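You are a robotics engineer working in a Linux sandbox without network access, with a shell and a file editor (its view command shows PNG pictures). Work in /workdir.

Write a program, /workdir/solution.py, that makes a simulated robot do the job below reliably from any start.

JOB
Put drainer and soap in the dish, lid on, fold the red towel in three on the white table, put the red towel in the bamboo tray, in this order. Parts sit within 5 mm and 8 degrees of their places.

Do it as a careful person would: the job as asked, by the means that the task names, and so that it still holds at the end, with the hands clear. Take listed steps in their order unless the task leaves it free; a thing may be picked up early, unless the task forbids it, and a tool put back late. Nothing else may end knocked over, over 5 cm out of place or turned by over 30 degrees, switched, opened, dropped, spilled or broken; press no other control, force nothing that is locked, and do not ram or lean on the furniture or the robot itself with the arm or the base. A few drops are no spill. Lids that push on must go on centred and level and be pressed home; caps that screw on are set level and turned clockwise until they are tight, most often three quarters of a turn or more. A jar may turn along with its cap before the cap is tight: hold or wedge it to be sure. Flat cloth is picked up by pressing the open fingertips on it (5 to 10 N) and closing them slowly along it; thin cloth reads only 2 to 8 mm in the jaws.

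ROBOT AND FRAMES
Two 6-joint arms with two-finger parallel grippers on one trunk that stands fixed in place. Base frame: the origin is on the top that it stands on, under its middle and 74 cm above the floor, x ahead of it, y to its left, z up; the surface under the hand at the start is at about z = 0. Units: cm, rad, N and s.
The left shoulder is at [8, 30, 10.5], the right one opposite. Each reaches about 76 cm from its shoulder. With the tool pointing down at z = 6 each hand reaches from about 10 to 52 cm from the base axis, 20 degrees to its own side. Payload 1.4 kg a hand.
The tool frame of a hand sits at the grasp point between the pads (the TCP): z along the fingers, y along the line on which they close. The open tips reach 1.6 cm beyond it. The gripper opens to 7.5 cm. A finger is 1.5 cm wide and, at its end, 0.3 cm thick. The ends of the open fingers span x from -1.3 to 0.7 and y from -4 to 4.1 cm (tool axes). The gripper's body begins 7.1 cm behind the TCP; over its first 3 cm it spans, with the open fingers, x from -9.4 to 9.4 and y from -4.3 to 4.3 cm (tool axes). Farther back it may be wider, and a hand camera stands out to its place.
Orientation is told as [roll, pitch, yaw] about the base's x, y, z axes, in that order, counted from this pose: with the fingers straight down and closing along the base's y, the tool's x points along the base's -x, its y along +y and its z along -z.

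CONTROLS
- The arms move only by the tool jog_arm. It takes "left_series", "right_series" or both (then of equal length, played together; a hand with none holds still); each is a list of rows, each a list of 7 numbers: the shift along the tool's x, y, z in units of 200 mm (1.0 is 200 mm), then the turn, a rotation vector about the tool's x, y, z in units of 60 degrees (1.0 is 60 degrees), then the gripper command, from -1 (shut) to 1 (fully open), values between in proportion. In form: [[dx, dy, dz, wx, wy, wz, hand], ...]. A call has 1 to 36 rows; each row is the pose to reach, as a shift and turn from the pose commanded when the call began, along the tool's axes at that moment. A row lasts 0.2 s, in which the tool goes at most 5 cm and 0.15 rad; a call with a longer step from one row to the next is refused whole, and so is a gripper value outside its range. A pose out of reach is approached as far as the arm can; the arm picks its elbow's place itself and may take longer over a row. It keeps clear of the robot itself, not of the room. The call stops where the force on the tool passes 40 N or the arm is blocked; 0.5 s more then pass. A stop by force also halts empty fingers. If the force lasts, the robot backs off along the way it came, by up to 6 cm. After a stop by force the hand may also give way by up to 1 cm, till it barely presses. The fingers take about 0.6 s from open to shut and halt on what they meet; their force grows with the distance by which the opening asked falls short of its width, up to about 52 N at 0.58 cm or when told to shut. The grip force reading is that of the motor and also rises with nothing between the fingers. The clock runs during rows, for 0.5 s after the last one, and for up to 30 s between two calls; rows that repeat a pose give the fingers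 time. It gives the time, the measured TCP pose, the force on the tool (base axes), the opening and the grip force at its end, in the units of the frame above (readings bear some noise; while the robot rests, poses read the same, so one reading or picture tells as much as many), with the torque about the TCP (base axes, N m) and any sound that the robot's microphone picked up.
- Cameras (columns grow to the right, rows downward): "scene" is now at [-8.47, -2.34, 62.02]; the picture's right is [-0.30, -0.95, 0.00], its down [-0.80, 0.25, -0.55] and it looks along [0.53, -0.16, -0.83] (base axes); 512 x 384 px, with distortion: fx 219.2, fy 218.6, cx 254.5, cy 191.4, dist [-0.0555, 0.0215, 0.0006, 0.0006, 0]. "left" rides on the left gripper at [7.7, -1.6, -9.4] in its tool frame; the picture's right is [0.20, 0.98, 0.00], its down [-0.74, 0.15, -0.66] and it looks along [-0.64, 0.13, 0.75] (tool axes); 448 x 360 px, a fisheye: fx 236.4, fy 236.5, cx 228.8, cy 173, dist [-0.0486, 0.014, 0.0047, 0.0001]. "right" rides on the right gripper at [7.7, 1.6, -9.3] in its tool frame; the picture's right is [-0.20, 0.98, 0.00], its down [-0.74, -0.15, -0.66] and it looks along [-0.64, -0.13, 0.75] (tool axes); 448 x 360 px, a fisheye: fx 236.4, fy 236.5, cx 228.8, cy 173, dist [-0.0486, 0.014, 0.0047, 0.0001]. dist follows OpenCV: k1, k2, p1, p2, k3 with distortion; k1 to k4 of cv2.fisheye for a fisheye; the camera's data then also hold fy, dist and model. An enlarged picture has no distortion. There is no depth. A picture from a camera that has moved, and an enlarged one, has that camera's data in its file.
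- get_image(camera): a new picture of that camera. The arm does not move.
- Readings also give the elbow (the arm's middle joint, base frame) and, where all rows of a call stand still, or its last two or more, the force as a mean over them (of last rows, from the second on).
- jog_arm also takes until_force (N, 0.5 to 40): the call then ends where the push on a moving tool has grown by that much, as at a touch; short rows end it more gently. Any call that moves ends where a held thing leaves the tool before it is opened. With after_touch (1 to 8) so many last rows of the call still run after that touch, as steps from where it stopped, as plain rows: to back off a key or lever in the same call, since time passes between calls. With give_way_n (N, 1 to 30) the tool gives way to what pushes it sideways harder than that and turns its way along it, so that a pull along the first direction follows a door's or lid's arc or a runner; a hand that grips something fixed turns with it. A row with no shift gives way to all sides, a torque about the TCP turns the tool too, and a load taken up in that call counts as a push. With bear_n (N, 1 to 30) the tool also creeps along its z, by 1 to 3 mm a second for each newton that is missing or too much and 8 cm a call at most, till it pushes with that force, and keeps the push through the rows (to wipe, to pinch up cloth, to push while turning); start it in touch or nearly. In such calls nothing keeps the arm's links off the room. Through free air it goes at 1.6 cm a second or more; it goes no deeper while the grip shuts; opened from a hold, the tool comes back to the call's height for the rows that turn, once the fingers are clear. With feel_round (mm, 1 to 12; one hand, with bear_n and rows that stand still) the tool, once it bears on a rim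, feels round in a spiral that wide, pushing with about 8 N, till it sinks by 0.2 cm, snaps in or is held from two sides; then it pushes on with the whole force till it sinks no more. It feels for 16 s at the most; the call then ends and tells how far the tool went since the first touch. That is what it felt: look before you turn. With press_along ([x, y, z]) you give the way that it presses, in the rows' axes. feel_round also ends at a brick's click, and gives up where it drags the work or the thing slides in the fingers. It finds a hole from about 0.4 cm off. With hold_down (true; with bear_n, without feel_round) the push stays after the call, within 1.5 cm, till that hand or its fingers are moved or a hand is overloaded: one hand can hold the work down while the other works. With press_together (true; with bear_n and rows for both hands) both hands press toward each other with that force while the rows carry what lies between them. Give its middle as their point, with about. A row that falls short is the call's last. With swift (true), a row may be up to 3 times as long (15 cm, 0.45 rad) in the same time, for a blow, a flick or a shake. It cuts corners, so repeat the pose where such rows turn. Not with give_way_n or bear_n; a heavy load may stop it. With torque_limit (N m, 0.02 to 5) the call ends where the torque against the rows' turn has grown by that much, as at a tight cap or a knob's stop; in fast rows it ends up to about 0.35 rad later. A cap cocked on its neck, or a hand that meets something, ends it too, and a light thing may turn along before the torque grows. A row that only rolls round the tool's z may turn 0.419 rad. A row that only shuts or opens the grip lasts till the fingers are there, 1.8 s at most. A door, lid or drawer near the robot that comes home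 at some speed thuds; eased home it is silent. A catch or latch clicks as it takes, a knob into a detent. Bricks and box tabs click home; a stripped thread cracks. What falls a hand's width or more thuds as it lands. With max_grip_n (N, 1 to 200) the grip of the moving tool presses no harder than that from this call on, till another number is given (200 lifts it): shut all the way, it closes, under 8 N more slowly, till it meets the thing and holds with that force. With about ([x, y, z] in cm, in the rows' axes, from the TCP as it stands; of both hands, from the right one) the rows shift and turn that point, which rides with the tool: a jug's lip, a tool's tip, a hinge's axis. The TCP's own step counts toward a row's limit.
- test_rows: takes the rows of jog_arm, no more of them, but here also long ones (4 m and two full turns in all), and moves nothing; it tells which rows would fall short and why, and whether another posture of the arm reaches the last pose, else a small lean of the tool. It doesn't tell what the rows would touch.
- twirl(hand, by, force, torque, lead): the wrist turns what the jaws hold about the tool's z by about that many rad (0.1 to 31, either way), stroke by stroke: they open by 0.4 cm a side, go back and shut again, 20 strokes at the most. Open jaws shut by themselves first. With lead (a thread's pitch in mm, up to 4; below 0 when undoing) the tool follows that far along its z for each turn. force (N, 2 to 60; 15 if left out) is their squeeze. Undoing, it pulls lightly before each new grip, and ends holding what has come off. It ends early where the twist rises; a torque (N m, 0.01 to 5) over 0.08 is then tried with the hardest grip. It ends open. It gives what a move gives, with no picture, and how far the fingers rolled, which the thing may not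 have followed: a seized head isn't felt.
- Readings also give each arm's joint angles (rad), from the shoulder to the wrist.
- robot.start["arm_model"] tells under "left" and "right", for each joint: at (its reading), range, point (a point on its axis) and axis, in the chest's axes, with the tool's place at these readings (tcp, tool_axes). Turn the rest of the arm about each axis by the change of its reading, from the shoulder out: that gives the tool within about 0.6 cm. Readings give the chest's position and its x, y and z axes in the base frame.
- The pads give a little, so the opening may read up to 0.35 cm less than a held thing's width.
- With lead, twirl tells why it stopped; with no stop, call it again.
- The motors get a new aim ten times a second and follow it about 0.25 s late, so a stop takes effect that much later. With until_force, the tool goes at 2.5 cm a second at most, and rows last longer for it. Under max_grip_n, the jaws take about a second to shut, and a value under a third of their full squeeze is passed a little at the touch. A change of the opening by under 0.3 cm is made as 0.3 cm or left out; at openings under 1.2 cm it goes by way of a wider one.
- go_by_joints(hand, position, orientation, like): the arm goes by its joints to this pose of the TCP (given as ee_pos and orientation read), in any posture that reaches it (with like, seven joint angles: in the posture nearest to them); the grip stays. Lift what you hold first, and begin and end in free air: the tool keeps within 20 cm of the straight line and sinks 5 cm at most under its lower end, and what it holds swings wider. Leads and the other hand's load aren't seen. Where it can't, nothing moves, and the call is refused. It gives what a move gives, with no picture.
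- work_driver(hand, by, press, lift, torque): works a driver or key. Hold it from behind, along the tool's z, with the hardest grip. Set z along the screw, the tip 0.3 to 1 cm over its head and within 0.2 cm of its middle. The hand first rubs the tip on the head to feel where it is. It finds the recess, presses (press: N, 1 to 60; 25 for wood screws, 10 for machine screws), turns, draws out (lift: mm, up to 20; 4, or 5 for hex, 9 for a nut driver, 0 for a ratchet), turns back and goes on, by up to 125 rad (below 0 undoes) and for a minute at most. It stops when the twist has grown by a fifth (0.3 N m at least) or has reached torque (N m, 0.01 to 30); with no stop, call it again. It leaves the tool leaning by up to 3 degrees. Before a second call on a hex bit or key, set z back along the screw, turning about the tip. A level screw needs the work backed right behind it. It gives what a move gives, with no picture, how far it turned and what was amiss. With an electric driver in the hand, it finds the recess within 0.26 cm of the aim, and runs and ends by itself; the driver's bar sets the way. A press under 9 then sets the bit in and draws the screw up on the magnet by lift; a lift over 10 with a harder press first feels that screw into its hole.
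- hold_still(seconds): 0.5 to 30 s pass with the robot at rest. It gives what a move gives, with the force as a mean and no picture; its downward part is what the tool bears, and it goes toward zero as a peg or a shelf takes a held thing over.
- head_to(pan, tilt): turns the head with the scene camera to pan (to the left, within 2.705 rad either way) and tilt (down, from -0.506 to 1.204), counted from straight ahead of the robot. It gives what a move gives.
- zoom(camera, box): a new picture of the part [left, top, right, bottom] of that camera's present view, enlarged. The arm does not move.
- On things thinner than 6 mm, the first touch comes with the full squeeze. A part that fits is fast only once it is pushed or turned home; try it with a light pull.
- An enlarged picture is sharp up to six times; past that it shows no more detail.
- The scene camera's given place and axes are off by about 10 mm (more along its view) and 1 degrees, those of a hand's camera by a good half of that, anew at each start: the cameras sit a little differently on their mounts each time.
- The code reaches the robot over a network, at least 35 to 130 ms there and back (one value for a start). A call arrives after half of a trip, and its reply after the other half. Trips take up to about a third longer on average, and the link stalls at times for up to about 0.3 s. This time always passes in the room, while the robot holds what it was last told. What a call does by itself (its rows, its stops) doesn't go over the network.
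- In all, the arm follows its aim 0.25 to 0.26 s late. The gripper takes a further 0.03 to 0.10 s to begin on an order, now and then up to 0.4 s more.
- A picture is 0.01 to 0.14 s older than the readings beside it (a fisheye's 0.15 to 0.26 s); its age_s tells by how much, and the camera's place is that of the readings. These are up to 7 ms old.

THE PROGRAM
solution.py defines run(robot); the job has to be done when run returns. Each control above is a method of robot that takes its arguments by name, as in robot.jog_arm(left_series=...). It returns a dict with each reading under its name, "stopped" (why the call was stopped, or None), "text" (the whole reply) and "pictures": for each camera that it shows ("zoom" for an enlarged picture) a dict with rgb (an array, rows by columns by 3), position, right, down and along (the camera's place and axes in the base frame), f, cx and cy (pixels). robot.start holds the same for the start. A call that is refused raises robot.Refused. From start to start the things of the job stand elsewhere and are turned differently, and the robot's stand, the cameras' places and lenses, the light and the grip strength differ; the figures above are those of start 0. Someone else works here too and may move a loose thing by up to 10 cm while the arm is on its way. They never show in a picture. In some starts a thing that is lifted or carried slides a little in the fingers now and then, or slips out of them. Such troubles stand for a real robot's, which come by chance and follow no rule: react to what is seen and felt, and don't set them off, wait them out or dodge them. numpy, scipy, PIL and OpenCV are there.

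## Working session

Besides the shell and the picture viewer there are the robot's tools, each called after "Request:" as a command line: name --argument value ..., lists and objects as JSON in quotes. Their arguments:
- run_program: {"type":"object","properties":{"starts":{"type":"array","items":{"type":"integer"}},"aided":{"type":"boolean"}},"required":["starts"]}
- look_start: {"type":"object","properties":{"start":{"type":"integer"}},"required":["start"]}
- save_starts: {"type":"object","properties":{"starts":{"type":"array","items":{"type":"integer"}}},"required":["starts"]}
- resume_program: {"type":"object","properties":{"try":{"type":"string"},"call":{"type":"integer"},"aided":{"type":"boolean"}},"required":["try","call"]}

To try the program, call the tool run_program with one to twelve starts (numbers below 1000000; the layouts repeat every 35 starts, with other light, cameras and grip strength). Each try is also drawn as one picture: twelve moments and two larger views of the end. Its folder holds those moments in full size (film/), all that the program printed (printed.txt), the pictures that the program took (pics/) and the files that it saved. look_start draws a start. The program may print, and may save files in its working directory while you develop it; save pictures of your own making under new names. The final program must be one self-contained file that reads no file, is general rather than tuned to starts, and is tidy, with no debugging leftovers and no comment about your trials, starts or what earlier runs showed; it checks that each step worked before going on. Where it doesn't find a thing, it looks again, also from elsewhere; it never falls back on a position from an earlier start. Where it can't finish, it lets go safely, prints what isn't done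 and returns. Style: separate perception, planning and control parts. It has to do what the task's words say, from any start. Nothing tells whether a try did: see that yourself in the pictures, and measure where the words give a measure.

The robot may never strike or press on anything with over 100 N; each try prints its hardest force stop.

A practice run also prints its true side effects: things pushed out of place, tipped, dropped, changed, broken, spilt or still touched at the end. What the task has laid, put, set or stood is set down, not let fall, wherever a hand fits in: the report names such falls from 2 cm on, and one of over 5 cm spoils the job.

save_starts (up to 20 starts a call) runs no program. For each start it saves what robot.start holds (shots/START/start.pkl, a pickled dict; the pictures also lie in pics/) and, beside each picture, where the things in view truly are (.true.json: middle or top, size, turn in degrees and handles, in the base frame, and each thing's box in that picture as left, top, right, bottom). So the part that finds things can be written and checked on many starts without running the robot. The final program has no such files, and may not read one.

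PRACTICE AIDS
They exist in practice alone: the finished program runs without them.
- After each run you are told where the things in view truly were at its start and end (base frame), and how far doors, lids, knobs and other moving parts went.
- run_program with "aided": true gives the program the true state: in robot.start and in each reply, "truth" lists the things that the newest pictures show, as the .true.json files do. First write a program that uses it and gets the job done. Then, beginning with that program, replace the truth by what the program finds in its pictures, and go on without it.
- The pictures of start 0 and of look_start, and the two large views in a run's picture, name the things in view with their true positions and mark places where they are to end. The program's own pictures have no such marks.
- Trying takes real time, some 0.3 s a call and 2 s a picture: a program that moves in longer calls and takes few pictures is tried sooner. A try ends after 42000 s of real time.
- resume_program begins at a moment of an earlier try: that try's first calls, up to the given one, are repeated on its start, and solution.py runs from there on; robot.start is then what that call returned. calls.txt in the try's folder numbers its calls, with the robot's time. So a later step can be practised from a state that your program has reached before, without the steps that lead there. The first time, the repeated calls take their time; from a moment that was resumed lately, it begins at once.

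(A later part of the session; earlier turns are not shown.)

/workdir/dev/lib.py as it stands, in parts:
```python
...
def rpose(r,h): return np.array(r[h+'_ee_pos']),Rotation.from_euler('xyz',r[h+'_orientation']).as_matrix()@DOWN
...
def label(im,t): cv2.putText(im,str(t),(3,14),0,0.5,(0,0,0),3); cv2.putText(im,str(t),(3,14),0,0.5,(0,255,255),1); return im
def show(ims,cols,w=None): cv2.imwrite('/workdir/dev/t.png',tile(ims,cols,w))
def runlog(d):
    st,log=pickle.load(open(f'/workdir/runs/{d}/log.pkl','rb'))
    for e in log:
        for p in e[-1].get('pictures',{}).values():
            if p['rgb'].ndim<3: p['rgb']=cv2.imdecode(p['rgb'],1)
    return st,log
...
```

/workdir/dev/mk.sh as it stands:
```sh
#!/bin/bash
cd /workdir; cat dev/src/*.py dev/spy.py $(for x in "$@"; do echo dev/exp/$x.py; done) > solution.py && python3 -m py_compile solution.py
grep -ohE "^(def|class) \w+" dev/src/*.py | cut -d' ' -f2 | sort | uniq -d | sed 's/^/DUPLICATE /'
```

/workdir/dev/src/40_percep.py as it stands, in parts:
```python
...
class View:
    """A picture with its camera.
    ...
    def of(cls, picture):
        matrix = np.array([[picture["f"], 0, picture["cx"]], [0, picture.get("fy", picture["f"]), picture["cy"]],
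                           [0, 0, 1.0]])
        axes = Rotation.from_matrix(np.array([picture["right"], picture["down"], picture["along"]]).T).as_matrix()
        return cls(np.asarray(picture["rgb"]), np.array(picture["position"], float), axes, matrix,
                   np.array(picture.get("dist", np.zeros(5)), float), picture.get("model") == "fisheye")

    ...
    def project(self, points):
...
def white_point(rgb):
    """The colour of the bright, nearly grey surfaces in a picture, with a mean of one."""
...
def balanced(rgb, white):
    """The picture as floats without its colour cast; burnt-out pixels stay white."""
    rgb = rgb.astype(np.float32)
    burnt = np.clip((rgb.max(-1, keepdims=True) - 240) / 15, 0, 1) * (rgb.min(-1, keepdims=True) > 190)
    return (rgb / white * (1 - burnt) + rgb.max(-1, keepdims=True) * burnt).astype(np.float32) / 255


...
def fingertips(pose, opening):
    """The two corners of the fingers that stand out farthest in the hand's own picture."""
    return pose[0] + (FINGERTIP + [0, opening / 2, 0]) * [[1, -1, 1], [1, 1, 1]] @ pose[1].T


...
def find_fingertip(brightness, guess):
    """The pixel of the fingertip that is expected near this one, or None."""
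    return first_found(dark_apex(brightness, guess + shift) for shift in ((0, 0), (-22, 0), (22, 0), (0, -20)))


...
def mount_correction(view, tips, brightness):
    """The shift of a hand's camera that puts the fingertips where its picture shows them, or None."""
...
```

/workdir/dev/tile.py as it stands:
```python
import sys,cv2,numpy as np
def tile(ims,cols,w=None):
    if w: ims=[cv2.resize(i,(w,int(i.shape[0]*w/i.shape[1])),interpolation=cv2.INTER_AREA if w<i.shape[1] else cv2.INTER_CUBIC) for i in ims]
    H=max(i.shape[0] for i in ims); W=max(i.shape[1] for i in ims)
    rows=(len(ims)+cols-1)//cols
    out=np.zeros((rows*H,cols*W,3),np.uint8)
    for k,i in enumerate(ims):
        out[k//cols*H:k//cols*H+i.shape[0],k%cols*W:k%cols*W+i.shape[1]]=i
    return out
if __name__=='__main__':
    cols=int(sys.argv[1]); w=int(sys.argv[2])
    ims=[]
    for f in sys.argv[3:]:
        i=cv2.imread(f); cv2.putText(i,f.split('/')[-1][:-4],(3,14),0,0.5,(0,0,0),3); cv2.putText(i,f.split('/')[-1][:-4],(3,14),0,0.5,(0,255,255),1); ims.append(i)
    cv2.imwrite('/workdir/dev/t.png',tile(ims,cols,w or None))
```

View /workdir/dev/t.png

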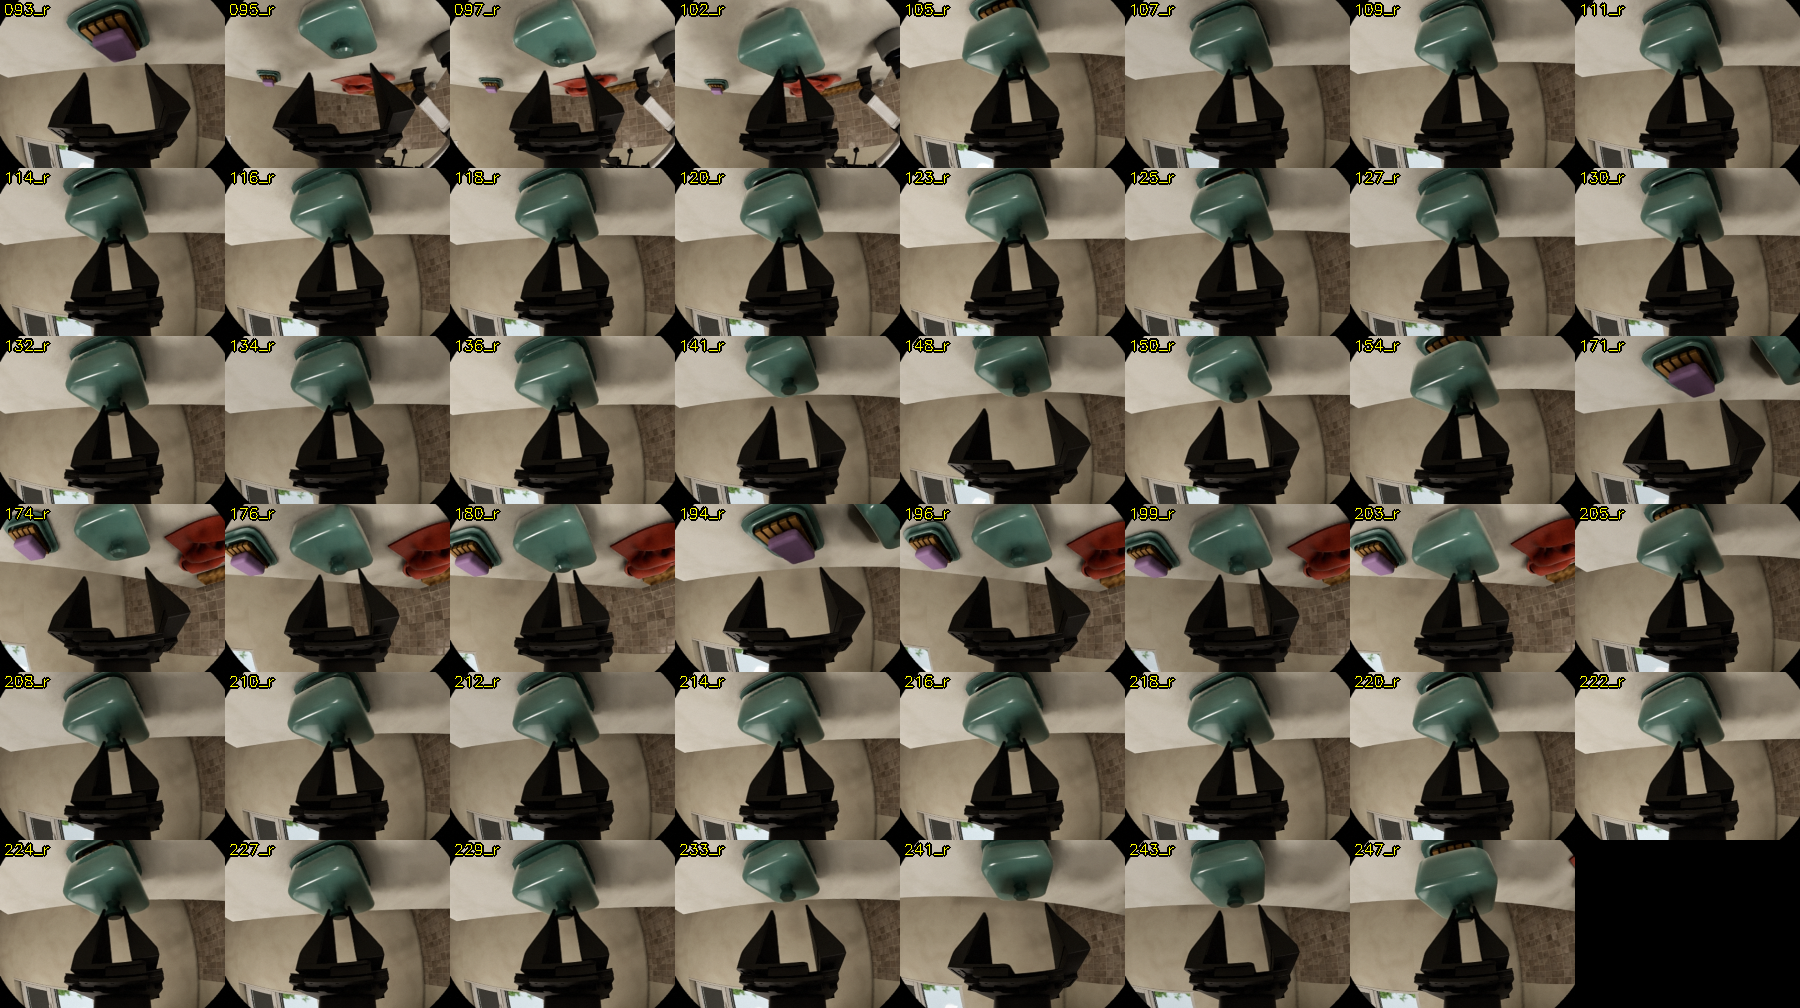

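```bash
cd /workdir/dev && cat src/70_run.py; cat spy.py | head -80; ls exp; cat exp/p1.py exp/light.py
```

```text
# ======================================================================================================================
# The job as a whole
# ======================================================================================================================

class Job:
    """Takes the steps in their order and tells what is left undone."""

    def __init__(self, robot):
        self.place = Workplace(robot)
        self.undone = []

    def attempt(self, step, what):
        try:
            step()
        except Failed as reason:
            self.undone.append(f"{what}: {reason}")
            return False
        return True

    def run(self):
        if not self.attempt(self.place.begin, "the whole job"):
            return self.undone
        if self.attempt(self.assemble_dish, "the soap dish, and so the towel"):
            lid = self.place.scene.poses[LID]
            self.attempt(self.put_towel_away, "the towel")
            self.attempt(partial(self.check_lid, lid), "the soap dish")
        self.attempt(self.place.park, "drawing the hands back")
        return self.undone

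    def assemble_dish(self):
        self.place.survey(THINGS)
        Assembly(self.place).run()
        note('PARTS', [truth_error(s) for s in Assembly.ORDER])

    def put_towel_away(self):
        sliding = Sliding(self.place)
        folding = Folding(self.place, sliding)
        for _ in range(2):
            try:
                folding.run()
            finally:
                self.attempt(sliding.put_back, "putting the tray back")
            if folding.stowed(folding.look()):
                return
        raise Failed("it does not stay folded in the tray")

    def check_lid(self, seated):
        """If the lid is not where it was put on, sees whether the dish went with it, and else puts it on again."""
        scene, assembly = self.place.scene, Assembly(self.place)
        self.place.survey((LID,))
        if distance(scene.poses[LID][0], seated[0]) > 2.0:
            self.place.survey((LID, DISH))
            scene.poses.update({shape: scene.seat(shape) for shape in (DRAINER, SOAP)})
            if not assembly.still_seated(LID):
                assembly.run(seated=2)


def run(robot):
    undone = Job(robot).run()
    note('END', undone)
    print("Not done: " + "; ".join(undone) + "." if undone else "The job is done.")
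import os, pickle, time
class Spy:
    """dev only: logs every call."""
    def __init__(s, robot):
        s._r = robot; s.start = robot.start; s.Refused = robot.Refused; s.log = []; s.last = robot.start; s.t0 = time.time(); s.t = robot.start['time']
        s.out = open('out.txt', 'w'); s.truths = {t['name']: t for t in robot.start.get('truth', [])}
        global SPY; SPY = s
    def __getattr__(s, name):
        f = getattr(s._r, name)
        def g(**kw):
            r = f(**kw); s.last = r; s.t = r.get('time', s.t)
            for t in r.get('truth', []): s.truths[t['name']] = t
            s.log.append((len(s.log) + 1, name, kw, {**r, 'pictures': {c: {**p, 'rgb': cv2.imencode('.jpg', p['rgb'], [cv2.IMWRITE_JPEG_QUALITY, 93, cv2.IMWRITE_JPEG_SAMPLING_FACTOR, cv2.IMWRITE_JPEG_SAMPLING_FACTOR_444])[1]} for c, p in r.get('pictures', {}).items()}}))
            odd = [l for l in r['text'].split('\n') if 'out of reach' in l]
            if r.get('stopped') or odd: note('!', name, (r.get('stopped') or '')[:110], odd or '')
            return r
        return g
    def save(s): pickle.dump((s.start, s.log), open('log.pkl', 'wb'))
    def truth(s, key): return next((t for n, t in s.truths.items() if key in n), None)
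SPY = None
def _fmt(a):
    if isinstance(a, np.ndarray): return str(np.round(a, 2).tolist()).replace(' ', '')
    if isinstance(a, (float, np.floating)): return '%.2f' % a
    if isinstance(a, dict): return '{' + ','.join(f'{k}:{_fmt(v)}' for k, v in a.items()) + '}'
    if isinstance(a, (list, tuple)): return '[' + ','.join(_fmt(v) for v in a) + ']'
    return str(a)
def note(*a):
    if SPY is None: print(*map(_fmt, a)); return
    print(len(SPY.log), '%.0fs/%.0f' % (SPY.t, time.time() - SPY.t0), *map(_fmt, a), file=SPY.out, flush=True)
def start_number(): return int(os.getcwd().split('start')[-1].split('_')[0])
def guarded(f):
    def run(robot):
        import traceback
        robot = Spy(robot)
        try: f(robot)
        except Exception as e: note('CRASH' if not isinstance(e, Failed) else 'FAILED', traceback.format_exc()[-700:])
        finally: robot.save()
    return run
def keep_fit(view, shape, pose, hidden):
    im = np.ascontiguousarray((np.clip(view.rgb, 0, 1) * 255).astype(np.uint8)[..., ::-1]); hid = view.hidden | hidden
    im[hid] = im[hid] * 0.7 + np.array([60, 0, 0]); im = cv2.resize(im, None, fx=1.5, fy=1.5, interpolation=cv2.INTER_CUBIC)
    for p in view.project(placed(outline(view, shape, pose), pose)) * 1.5 + 0.25:
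        if np.all(np.abs(p) < 3000): cv2.circle(im, tuple((p * 16).astype(int).tolist()), 16, (0, 0, 255), -1, cv2.LINE_AA, 4)
    cv2.imwrite(f'{len(SPY.log):03d}_{shape.name}.jpg', im, [cv2.IMWRITE_JPEG_QUALITY, 80])
def true_thing(shape):
    key = {'soap': 'soap bar'}.get(shape.name, shape.name)
    return next((t for n, t in SPY.truths.items() if key in n and 'inside' not in n and 'goal' not in n), None)
def truth_error(shape):
    t, d = true_thing(shape), true_thing(DISH)
    if t is None or d is None: return None
    e = (np.array(t['centre']) - d['centre']) @ turn_about(2, np.radians(d['yaw']))
    return [*e[:2], t['centre'][2] - shape.height / 2, wrap(t['yaw'] - d['yaw'], 180), t['tilt']]
def _u8(view): return np.ascontiguousarray((np.clip(view.rgb, 0, 1) * 255).astype(np.uint8)[..., ::-1])
def _save(tag, im): cv2.imwrite(f'{len(SPY.log):03d}_{tag}.jpg', im, [cv2.IMWRITE_JPEG_QUALITY, 85])
def towel_truth(tag):
    t = SPY.truth('towel')
    if t: note('T', tag, np.round(t['own_corners'], 1), t['lies_open'], t['top_z'])
def keep_towel(view, towel):
    im = _u8(view)
    for c in towel.corners:
        p = view.project(at_height(c.tip - 1.5 * direction(c.inward), 0.3)).astype(int); cv2.putText(im, '%d' % (c.quality * 100), (int(p[0]) - 8, int(p[1]) + 4), 0, 0.5, (255, 0, 0), 1)
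    for e in towel.likely_edges(towel.corners)[:1]: cv2.polylines(im, [view.project(at_height([c.tip for c in e], 0.3)).astype(np.int32)], False, (0, 255, 255), 1, cv2.LINE_AA)
    _save('towel', im); note('towel', towel.box(), towel.area, len(towel.open_edges()), towel.is_stack()); towel_truth('look')
def keep_hands(eyes, hands, tag):
    for h in hands: _save(f'{tag}_{h}', _u8(eyes.look(h)))
def keep_scene(eyes, site, tag):
    if not hasattr(keep_scene, 'whole'): keep_scene.whole = eyes.look('scene')
    P = [at_height(at_site(site, a, b), 0) for a in (-15, 15) for b in (-18, 18)] + [eyes.arms.pose(h)[0] for h in HANDS if eyes.arms.opening[h] < 1]
    _save(tag, _u8(eyes.enlarge('scene', keep_scene.whole, np.array(P)))); towel_truth(tag)
def keep_under(view, tips, pinches):
    im = _u8(view); im[view.hidden | np.zeros(im.shape[:2], bool)] //= 2
    for h, p in pinches.items():
        P = at_site(np.append(tips[h][:2], p.outward), np.array([0.5, 0.5, 2.5, 2.5]), np.array([-2, 2, 2, -2]))
        cv2.polylines(im, [view.project(at_height(P, 0.5)).astype(np.int32)], True, (255, 0, 0), 1, cv2.LINE_AA)
    _save('under', im); towel_truth('under')
c2.py
c3.py
c4.py
c5.py
cl.py
e1.py
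e10.py
e11.py
e12.py
e13.py
e14.py
e15.py
e16.py
e17.py
e18.py
e19.py
e2.py
e20.py
e21.py
e22.py
e23.py
e24.py
e25.py
e3.py
e4.py
e5.py
e6.py
e7.py
e8.py
e9.py
light.py
oldplan.py
oldsteer.py
p1.py
p2.py
p3.py
p4.py
p5.py
@guarded
def run(robot):
    place=Workplace(robot); place.begin(); place.survey((TRAY, DISH, LID, SOAP, DRAINER)); Assembly(place).run()
    note('DONE', [truth_error(s) for s in Assembly.ORDER])

def keep_hands(*a): pass
def keep_scene(*a): pass
def keep_fit(*a): pass
class suppress:
    def __init__(s, k): s.k = k
    def __enter__(s): pass
    def __exit__(s, t, e, tb):
        if t and issubclass(t, s.k): note('failed', e); return True
run = guarded(run)
```

```bash
cd /workdir/dev && cp -r src src_103 && bash mk.sh p1; sed -n '/^class Arms/,$p' src/30_control.py
```

```text
class Arms:
    """Moves the arms along paths of poses and keeps track of the pose and opening that each one was last told."""

    ROWS, ROW_SHIFT, ROW_TURN = 36, 4.9, 0.147
    SWING = np.array([0.7, 1, 1, 1, 1, 0.7])

    def __init__(self, robot):
        self.robot = robot
        self.reading = robot.start
        self.aim = {hand: self.pose(hand) for hand in HANDS}
        self.opening = {hand: OPEN if self.width(hand) > 1 else 0.0 for hand in HANDS}
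        self.unsure = set()  # the hands whose command is known only from their readings

    def pose(self, hand):
        turned = Rotation.from_euler("xyz", self.reading[f"{hand}_orientation"]).as_matrix()
        return np.array(self.reading[f"{hand}_ee_pos"], float), turned @ DOWN

    def joints(self, hand):
        return np.delete(self.reading[f"{hand}_joint angles"], 2)

    def width(self, hand):
        return self.reading[f"{hand}_width"]

    def squeezes(self, hand):
        """Whether the fingers press on something thicker than cloth."""
        return self.width(hand) > 1.0 and self.reading[f"{hand}_gripper_force"] > 1.5

    def call(self, control, **arguments):
        try:
            reply = getattr(self.robot, control)(**arguments)
        except self.robot.Refused as reason:
            raise Failed(f"the robot refused {control}: {reason}") from reason
        if "left_ee_pos" in reply:
            self.reading = reply
        return reply

    def steps(self, paths, shift, turn):
        """Cuts paths of equal length into rows that both hands can play together."""
        rows = {hand: [] for hand in paths}
        last = {hand: (*self.aim[hand], self.opening[hand]) for hand in paths}
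        for points in zip(*paths.values()):
            goals = {hand: (np.asarray(p[0], float), p[1], p[2] if len(p) > 2 else last[hand][2])
                     for hand, p in zip(paths, points)}
            count = max(max(np.linalg.norm(goal[0] - last[hand][0]) / shift,
                            np.linalg.norm(rotation_vector(last[hand][1].T @ goal[1])) / turn, 1)
                        for hand, goal in goals.items())
            count = int(np.ceil(count))
            for hand, goal in goals.items():
                rows[hand] += [(*blend(last[hand], goal, (k + 1) / count), goal[2]) for k in range(count)]
            last = goals
        return rows

    def eased(self, hand, rows):
        """The rows with a start and a stop that take one swing of the hanging towel, and so don't set it swinging."""
        rows = [(*self.aim[hand], rows[0][2])] + rows
        progress = np.cumsum(np.convolve(np.ones(len(rows) - 1), self.SWING / self.SWING.sum()))
        index = np.minimum(progress.astype(int), len(rows) - 2)
        return [(*blend(rows[k], rows[k + 1], share), rows[k + 1][2]) for k, share in zip(index, progress - index)]

    def follow(self, paths, shift=ROW_SHIFT, turn=ROW_TURN, ease=False, **options):
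        """Plays paths of (position, rotation[, opening]); tells whether the hands got to their ends."""
        rows = self.steps(paths, shift, turn)
        if ease:
            rows = {hand: self.eased(hand, series) for hand, series in rows.items()}
        for _ in range(8):
            done = self.jog({hand: series[:self.ROWS] for hand, series in rows.items()}, **options)
            rows = self.steps({hand: series[done:] for hand, series in rows.items()}, self.ROW_SHIFT, self.ROW_TURN)
            if not done or not any(rows.values()):
                return done > 0
        return False

    def jog(self, rows, **options):
        """Plays one call, which ends where a row falls short. Gives the number of rows played; 0 after a mishap."""
        before = {hand: self.joints(hand) for hand in rows}
        series = {f"{hand}_series": [self.encode(hand, *row) for row in rows[hand]] for hand in rows}
        reply = self.call("jog_arm", **series, **options)
        short = re.search(r"out of reach.*?row (\d+)", reply["text"])
        done = int(short[1]) if short else max(map(len, rows.values()))
        for hand, path in rows.items():
            self.aim[hand], self.opening[hand] = path[done - 1][:2], path[0 if reply["stopped"] else done - 1][2]
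            if reply["stopped"] or f"{hand} hand out of reach" in reply["text"]:
                self.resync(hand, [before[hand], self.joints(hand)])
        miss = max(np.linalg.norm(self.aim[hand][0] - path[done - 1][0]) for hand, path in rows.items())
        return 0 if reply["stopped"] or miss > 2.5 else done

    def encode(self, hand, position, rot, opening):
        start, axes = self.aim[hand]
        row = [*(axes.T @ (position - start) / 20), *(rotation_vector(axes.T @ rot) / (np.pi / 3)),
               np.clip(2 * opening / OPEN - 1, -1, 1)]
        return [float(value) for value in row]

    def resync(self, hand, way):
        """Works out the command from the readings: having come this way, each joint trails it by its friction."""
        lead = np.zeros(6)
        for step in np.diff(way, axis=0):
            lead = np.clip(lead + step, -DEAD_BAND, DEAD_BAND)
        self.aim[hand] = forward(hand, self.joints(hand) + lead)
        self.unsure.add(hand)

    def check_aim(self, hand):
        """A hand that rests in free air is where it was told to be."""
        if np.linalg.norm(self.aim[hand][0] - self.pose(hand)[0]) > 2.5:
            note('LAG', hand, self.aim[hand][0] - self.pose(hand)[0])
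            self.resync(hand, [self.joints(hand)])

    def go(self, goals, **options):
        return self.follow({hand: [goal] for hand, goal in goals.items()}, **options)

    def set_jaws(self, hands, opening, **options):
        return self.go({hand: (*self.aim[hand], opening) for hand in hands}, **options)

    def overshoot(self, hand, pose):
        """The command that brings the readings to this pose in spite of the joints' friction."""
        joints = reaching(hand, pose, 0.16)
        if joints is None:
            raise Failed(f"the {hand} hand cannot reach its aim")
        return (*forward(hand, joints + DEAD_BAND * np.clip((joints - self.joints(hand)) / 0.004, -1, 1)), *pose[2:])

    def leading(self, hand, path):
        """The commands that keep the readings on a path of poses in spite of the joints' friction."""
        commands, last = [], self.joints(hand)
        lead = np.nan_to_num(inverse(hand, *self.aim[hand]) - last)
        for joints in (inverse(hand, *pose) for pose in path):
            lead, last = np.clip(lead + DEAD_BAND * (joints - last) / 0.004, -DEAD_BAND, DEAD_BAND), joints
            commands.append(forward(hand, joints + lead))
        return commands

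    def track(self, paths, **options):
        """Like `follow`, with the readings, rather than the command, on the paths."""
        return self.follow({hand: self.leading(hand, path) for hand, path in paths.items()}, **options)

    def settle(self, goals, shift=2.0, **options):
        """A short, straight move that ends with the readings, rather than the command, at the goals."""
        return self.go({hand: self.overshoot(hand, goal) for hand, goal in goals.items()}, shift=shift, **options)

    def approach(self, hand, goal, trim, shift=1.0):
        """One of a series of short moves in free air. `trim` makes up for earlier misses; gives the next trim."""
        self.settle({hand: (goal[0] + trim, *goal[1:])}, shift)
        return np.clip(trim + 0.45 * (goal[0] - self.pose(hand)[0]), -0.5, 0.5)

    def insist(self, hand, goal):
        """Makes up for the joints' give under a steady load, by commanding them on by what they lag."""
        for _ in range(3):
            lag = np.clip(np.nan_to_num(inverse(hand, *goal) - self.joints(hand)), -0.09, 0.09)
            joints = within_limits(inverse(hand, *self.aim[hand]) + lag, 0.02)
            if np.all(np.abs(lag) < DEAD_BAND + 0.008) or joint_room(joints) < 0:
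                return
            if not self.go({hand: forward(hand, joints)}, shift=1.0, turn=0.04):
                return

    def coax(self, hand, goal, way):
        """Eases fingers that stick on the table on to their goal, which lies this way."""
        for _ in range(4):
            if (tip_of(goal) - tip_of(self.pose(hand)))[:2] @ way < 0.7:
                return
            note('coax', hand, (tip_of(goal) - tip_of(self.pose(hand)))[:2] @ way, self.reading[hand + '_wrist_force'])
            position, rot = self.aim[hand]
            self.go({hand: within_reach(hand, (position + at_height(0.4 * way, 0.15), rot))})
```

Request:
run_program --starts '[663,665]' --aided true

```text
start 663: the program ran to its end; ended at 312 s after 321 calls; force stops 0; side effects: none; picture: runs/104_start663/film.png
truly, at the start (base frame, cm): teal soap dish middle [55.4, -7.5, 0.7], turned -146.0 degrees; slatted soap drainer middle [49.3, 6.4, 0.7], turned -156.0 degrees; purple soap bar middle [34.1, -0.1, 1.0], turned 1.0 degrees; teal china lid middle [21.4, -14.1, 3.2], turned 85.0 degrees; red towel middle [32.0, 22.3, 2.0], its own corners [[42.1, 32.2, 0.3], [27.3, 27.1, 0.3], [22.2, 22.8, 3.0], [41.5, 12.7, 0.3]], 26% lying open; white table top [27.1, 20.7, 0.0], turned 101.0 degrees; bamboo tray inside top [21.7, 58.9, 0.6], turned 95.0 degrees; succulent middle [11.2, -44.6, 5.3], turned 101.0 degrees; bamboo tray middle [21.7, 58.9, 1.4], turned 95.0 degrees
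truly, at the end (base frame, cm): teal soap dish middle [55.1, -7.0, 0.7], turned -146.0 degrees; slatted soap drainer middle [55.4, -7.0, 1.3], turned -146.0 degrees; purple soap bar middle [55.4, -6.7, 2.9], turned 35.0 degrees; teal china lid middle [55.2, -6.8, 3.7], turned 35.0 degrees; red towel middle [32.0, 22.3, 2.0], its own corners [[42.1, 32.2, 0.3], [27.3, 27.1, 0.3], [22.2, 22.8, 3.0], [41.5, 12.7, 0.3]], 26% lying open; white table top [27.1, 20.7, 0.0], turned 101.0 degrees; bamboo tray inside top [21.7, 58.9, 0.6], turned 95.0 degrees

start 665: the program ran to its end; ended at 147 s after 170 calls; force stops 0; side effects: none; picture: runs/104_start665/film.png
truly, at the start (base frame, cm): teal soap dish middle [36.2, -34.8, 0.7], turned 57.0 degrees; slatted soap drainer middle [46.4, -19.6, 0.7], turned 160.0 degrees; purple soap bar middle [35.4, -11.2, 1.0], turned -110.0 degrees; teal china lid middle [18.6, -16.9, 3.2], turned -149.0 degrees; red towel middle [43.0, 4.0, 1.8], its own corners [[56.0, 10.4, 0.3], [40.1, 10.7, 0.3], [22.4, 2.6, 0.5], [48.8, -9.4, 0.3]], 33% lying open; white table top [31.8, 7.7, 0.0], turned 76.0 degrees; bamboo tray inside top [47.2, 46.7, 0.6], turned 97.0 degrees; bamboo tray middle [47.2, 46.7, 1.4], turned 97.0 degrees
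truly, at the end (base frame, cm): teal soap dish middle [36.3, -34.7, 0.7], turned 57.0 degrees; slatted soap drainer middle [36.1, -34.7, 1.3], turned -121.0 degrees; purple soap bar middle [36.1, -34.6, 2.9], turned -123.0 degrees; teal china lid middle [36.3, -34.5, 3.7], turned -123.0 degrees; red towel middle [43.0, 4.0, 1.8], its own corners [[56.0, 10.4, 0.3], [40.1, 10.7, 0.3], [22.4, 2.6, 0.5], [48.8, -9.4, 0.3]], 33% lying open; white table top [31.8, 7.7, 0.0], turned 76.0 degrees; bamboo tray inside top [47.2, 46.7, 0.6], turned 97.0 degrees
```

```bash
cd /workdir/runs && grep -v "found\| width \|at grip" 104_start663/out.txt | awk '$1>60 && $1<140' | cut -c1-150 | head -90; grep "failed\|plan\|SITS" 104_start663/out.txt | cut -c1-140
```

```text
68 56s/143 seat error soap [0.1,0.28,-0.0] [0.23,0.18,-0.02] [-0.36,0.01,1.95,-2.00,0]
68 56s/144 plan lid right 0.60 2.00 True
71 62s/153 fit dish 0.98 0.46 [-0.39,0.59,0.15] [2.53,-0.13,-0.76]
73 65s/161 fit lid 1.00 0.45 [-0.54,0.57,0.11] [1.37,1.79,-1.88]
75 66s/164 fit lid 1.00 0.43 [0.21,0.14,-0.07] [1.0,0.1,1.35]
79 71s/172 fit lid 0.96 0.27 [0.18,0.07,0.32] [0.45,-0.6,-0.05]
81 76s/184 fit lid 0.79 0.29 [-0.36,0.18,-0.63] [0.35,-1.05,-2.13]
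81 76s/184 fit dish 1.00 0.09 [-0.12,0.11,-0.0] [0.0,-0.01,-0.15]
81 76s/184 relative [-0.46,0.54,5.17] -1.11 true [0.11,-0.20,5.25,-4.00,2]
83 78s/188 fit lid 0.71 0.29 [-0.38,0.22,-0.55] [0.28,-0.91,-1.66]
83 78s/188 fit dish 1.00 0.14 [-0.07,-0.17,-0.01] [0.01,-0.01,-0.26]
83 78s/188 relative [-0.69,-0.11,2.39] 0.18 true [0.11,0.16,2.35,-3.00,3]
85 79s/191 fit lid 0.70 0.28 [-0.4,0.15,-0.52] [0.41,-1.01,-1.71]
85 79s/191 fit dish 1.00 0.17 [-0.16,0.01,-0.02] [0.03,-0.02,-0.64]
85 79s/191 relative [-0.19,0.03,2.64] 0.89 true [-0.33,0.23,2.65,-3.00,4]
87 80s/194 fit lid 0.70 0.28 [-0.38,0.17,-0.55] [0.16,-0.97,-1.81]
87 80s/194 fit dish 1.00 0.24 [-0.05,-0.14,-0.04] [0.06,-0.04,-0.58]
87 80s/194 relative [-0.09,0.11,2.31] 0.03 true [-0.39,0.15,2.25,-4.00,4]
89 82s/198 fit lid 0.53 0.35 [-0.36,0.41,-0.37] [1.42,-2.07,-3.14]
89 82s/198 fit dish 1.00 0.16 [-0.02,-0.17,0.0] [-0.01,-0.01,0.17]
89 82s/198 relative [0.2,-0.0,1.42] -1.88 true [-0.83,0.21,1.25,-3.00,0]
93 87s/212 fit lid 0.72 0.45 [0.7,0.13,0.48] [-0.38,1.45,0.83]
93 87s/212 fit dish 1.00 0.17 [-0.11,-0.05,-0.03] [0.02,-0.01,-0.57]
93 87s/212 SITS lid [0.79,-0.27,1.0] 1.57 true [-1.18,0.58,1.25,-3.00,8]
112 103s/245 seat error lid [1.76,0.07,0.02] None [-1.18,0.58,1.25,-3.00,8]
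112 103s/252 plan lid right 0.67 2.00 False
114 114s/272 fit lid 0.75 0.38 [-0.22,0.53,0.32] [6.05,2.65,-0.15]
116 116s/275 fit lid 0.67 0.34 [0.01,-0.12,-0.28] [-2.06,2.29,-1.93]
121 121s/288 fit lid 0.52 0.30 [-0.13,-0.43,-0.02] [0.25,0.59,0.9]
134 134s/318 seat error lid [-10.17,11.12,0.47] None [1.72,-14.63,0.05,27.00,0]
134 134s/318 plan soap right 0.52 4.00 True
136 138s/323 fit soap 1.00 0.52 [-0.5,0.61,0.04] [2.44,0.67,-1.76]
138 140s/326 fit soap 1.00 0.64 [0.04,-0.12,0.15] [-1.44,1.25,-0.68]
12 4s/21 plan drainer right 0.60 5.20 True
31 28s/67 SITS drainer [-0.16,-0.04,0.67] 0.85 true [-0.08,0.06,0.65,0.00,0]
41 31s/80 plan soap right 0.52 4.00 True
60 53s/130 SITS soap [0.29,0.02,1.89] 1.33 true [-0.36,0.01,1.95,-2.00,0]
68 56s/144 plan lid right 0.60 2.00 True
93 87s/212 SITS lid [0.79,-0.27,1.0] 1.57 true [-1.18,0.58,1.25,-3.00,8]
112 103s/252 plan lid right 0.67 2.00 False
134 134s/318 plan soap right 0.52 4.00 True
157 156s/365 SITS soap [0.38,-0.11,1.94] 1.09 true [-0.58,0.04,1.95,0.00,0]
165 159s/377 plan soap right 0.52 4.00 True
185 179s/425 SITS soap [0.25,-0.01,1.92] 0.84 true [-0.42,-0.07,1.95,-1.00,0]
193 183s/436 plan lid right 0.60 2.00 True
232 220s/533 SITS lid [0.5,-0.41,1.02] 2.54 true [-1.06,0.75,1.15,0.00,8]
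251 236s/577 plan lid right 0.67 2.00 False
272 265s/646 plan lid right 0.60 2.00 True
317 308s/775 SITS lid [0.11,0.26,0.3] 2.02 true [-0.19,-0.11,0.55,1.00,0]
```

```bash
cd /workdir/runs && grep "failed\|plan\|SITS\|nudge\|found drainer\|!" 104_start665/out.txt | cut -c1-140
```

```text
12 4s/18 found drainer 0.90 [46.43,-19.57,-0.0]
12 4s/18 plan drainer right 0.00 5.20 True
16 13s/26 failed the drainer is not where it should be
25 16s/38 found drainer 0.94 [40.48,-25.1,-0.0]
27 16s/40 found drainer 1.05 [40.46,-25.11,-0.0]
27 16s/41 nudge drainer right 0.00 [0.52,2.95,0.0]
32 27s/57 nudged [0.4,2.24,0.1] [-0.50,-3.60,9.50]
42 32s/72 found drainer 0.95 [40.92,-23.1,-0.0]
44 32s/74 found drainer 1.07 [40.88,-23.09,-0.0]
44 32s/74 plan drainer right 0.00 5.20 True
63 53s/114 SITS drainer [-0.08,0.07,0.68] 3.04 true [-0.05,0.08,0.65,2.00,0]
71 57s/123 found drainer 1.03 [36.07,-34.82,0.6]
73 57s/125 found drainer 1.03 [36.08,-34.82,0.6]
73 57s/125 plan soap right 0.00 4.00 True
94 80s/170 SITS soap [-0.06,0.6,1.89] 0.18 true [-0.08,0.67,1.95,-2.00,0]
102 84s/181 found drainer 0.99 [36.17,-34.87,0.6]
102 84s/181 plan soap right 0.00 4.00 True
127 106s/228 SITS soap [0.03,0.11,1.88] 0.77 true [0.03,0.14,1.95,0.00,0]
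135 110s/239 found drainer 1.00 [36.17,-34.88,0.6]
135 110s/240 plan lid right 0.00 2.00 True
166 144s/309 SITS lid [0.11,0.05,0.5] 0.21 true [0.17,0.11,0.55,0.00,0]
```

```bash
cd /workdir/dev && cat > t129.py <<'E'
from lib import *
d=sys.argv[1]
show([label(cv2.imread(f'/workdir/runs/{d}/{n}.jpg')[:330,100:560],n) for n in sys.argv[2:]],4)
st,log=runlog(d); rd=st
for k,e in enumerate([(st,)]+log):
    r=e[-1]
    if 'left_ee_pos' in r: rd=r
    p=r.get('pictures',{}).get('right')
    if p is not None and rd['right_width']>7.3 and k<140:
        v=View.of(p); w=white_point(v.rgb); v.rgb=balanced(v.rgb,w if w is not None else np.ones(3)); tips=fingertips(rpose(rd,'right'),rd['right_width'])
        print(k,w,[find_fingertip(v.rgb.max(-1),q) for q in v.project(tips)],v.project(tips).ravel(),mount_correction(v,tips,v.rgb.max(-1)))
E
python3 t129.py 104_start663 071_dish 075_lid 079_lid 081_lid 083_lid 087_lid 087_dish 089_lid 089_dish 093_lid 093_dish 121_lid
```

```text
0 [1.06 1.01 0.93] [array([167.28, 155.12]), array([290.3 , 134.88])] [163.43 155.41 298.19 132.34] [ 0.1   0.07 -1.31 -0.    0.   -0.  ]
14 [1.09 1.01 0.9 ] [array([167.32, 155.12]), array([290.22, 134.38])] [162.31 155.33 296.8  132.26] [ 0.03  0.08 -1.29 -0.    0.   -0.  ]
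16 [1.09 1.01 0.9 ] [array([167.27, 155.12]), array([290.31, 134.38])] [163.91 160.66 298.25 138.24] [ 0.11  0.36 -1.22 -0.    0.   -0.  ]
43 [1.08 1.01 0.91] [array([167.29, 155.12]), array([290.24, 134.38])] [163.2  155.53 297.68 132.58] [ 0.08  0.1  -1.28 -0.    0.   -0.  ]
71 [1.07 1.01 0.91] [array([167.26, 155.12]), array([290.29, 134.62])] [162.72 156.54 297.07 133.6 ] [ 0.05  0.14 -1.26 -0.    0.   -0.  ]
73 [1.08 1.02 0.91] [array([167.23, 155.12]), array([290.28, 134.62])] [163.28 155.9  297.88 132.86] [ 0.09  0.1  -1.28 -0.    0.   -0.  ]
114 [1.09 1.02 0.9 ] [array([167.21, 155.12]), array([290.27, 134.38])] [163.23 155.47 297.71 132.48] [ 0.08  0.09 -1.27 -0.    0.   -0.  ]
136 [1.08 1.01 0.91] [array([167.34, 154.88]), array([290.11, 134.62])] [163.05 154.99 297.69 131.83] [ 0.08  0.06 -1.33 -0.    0.   -0.  ]
```

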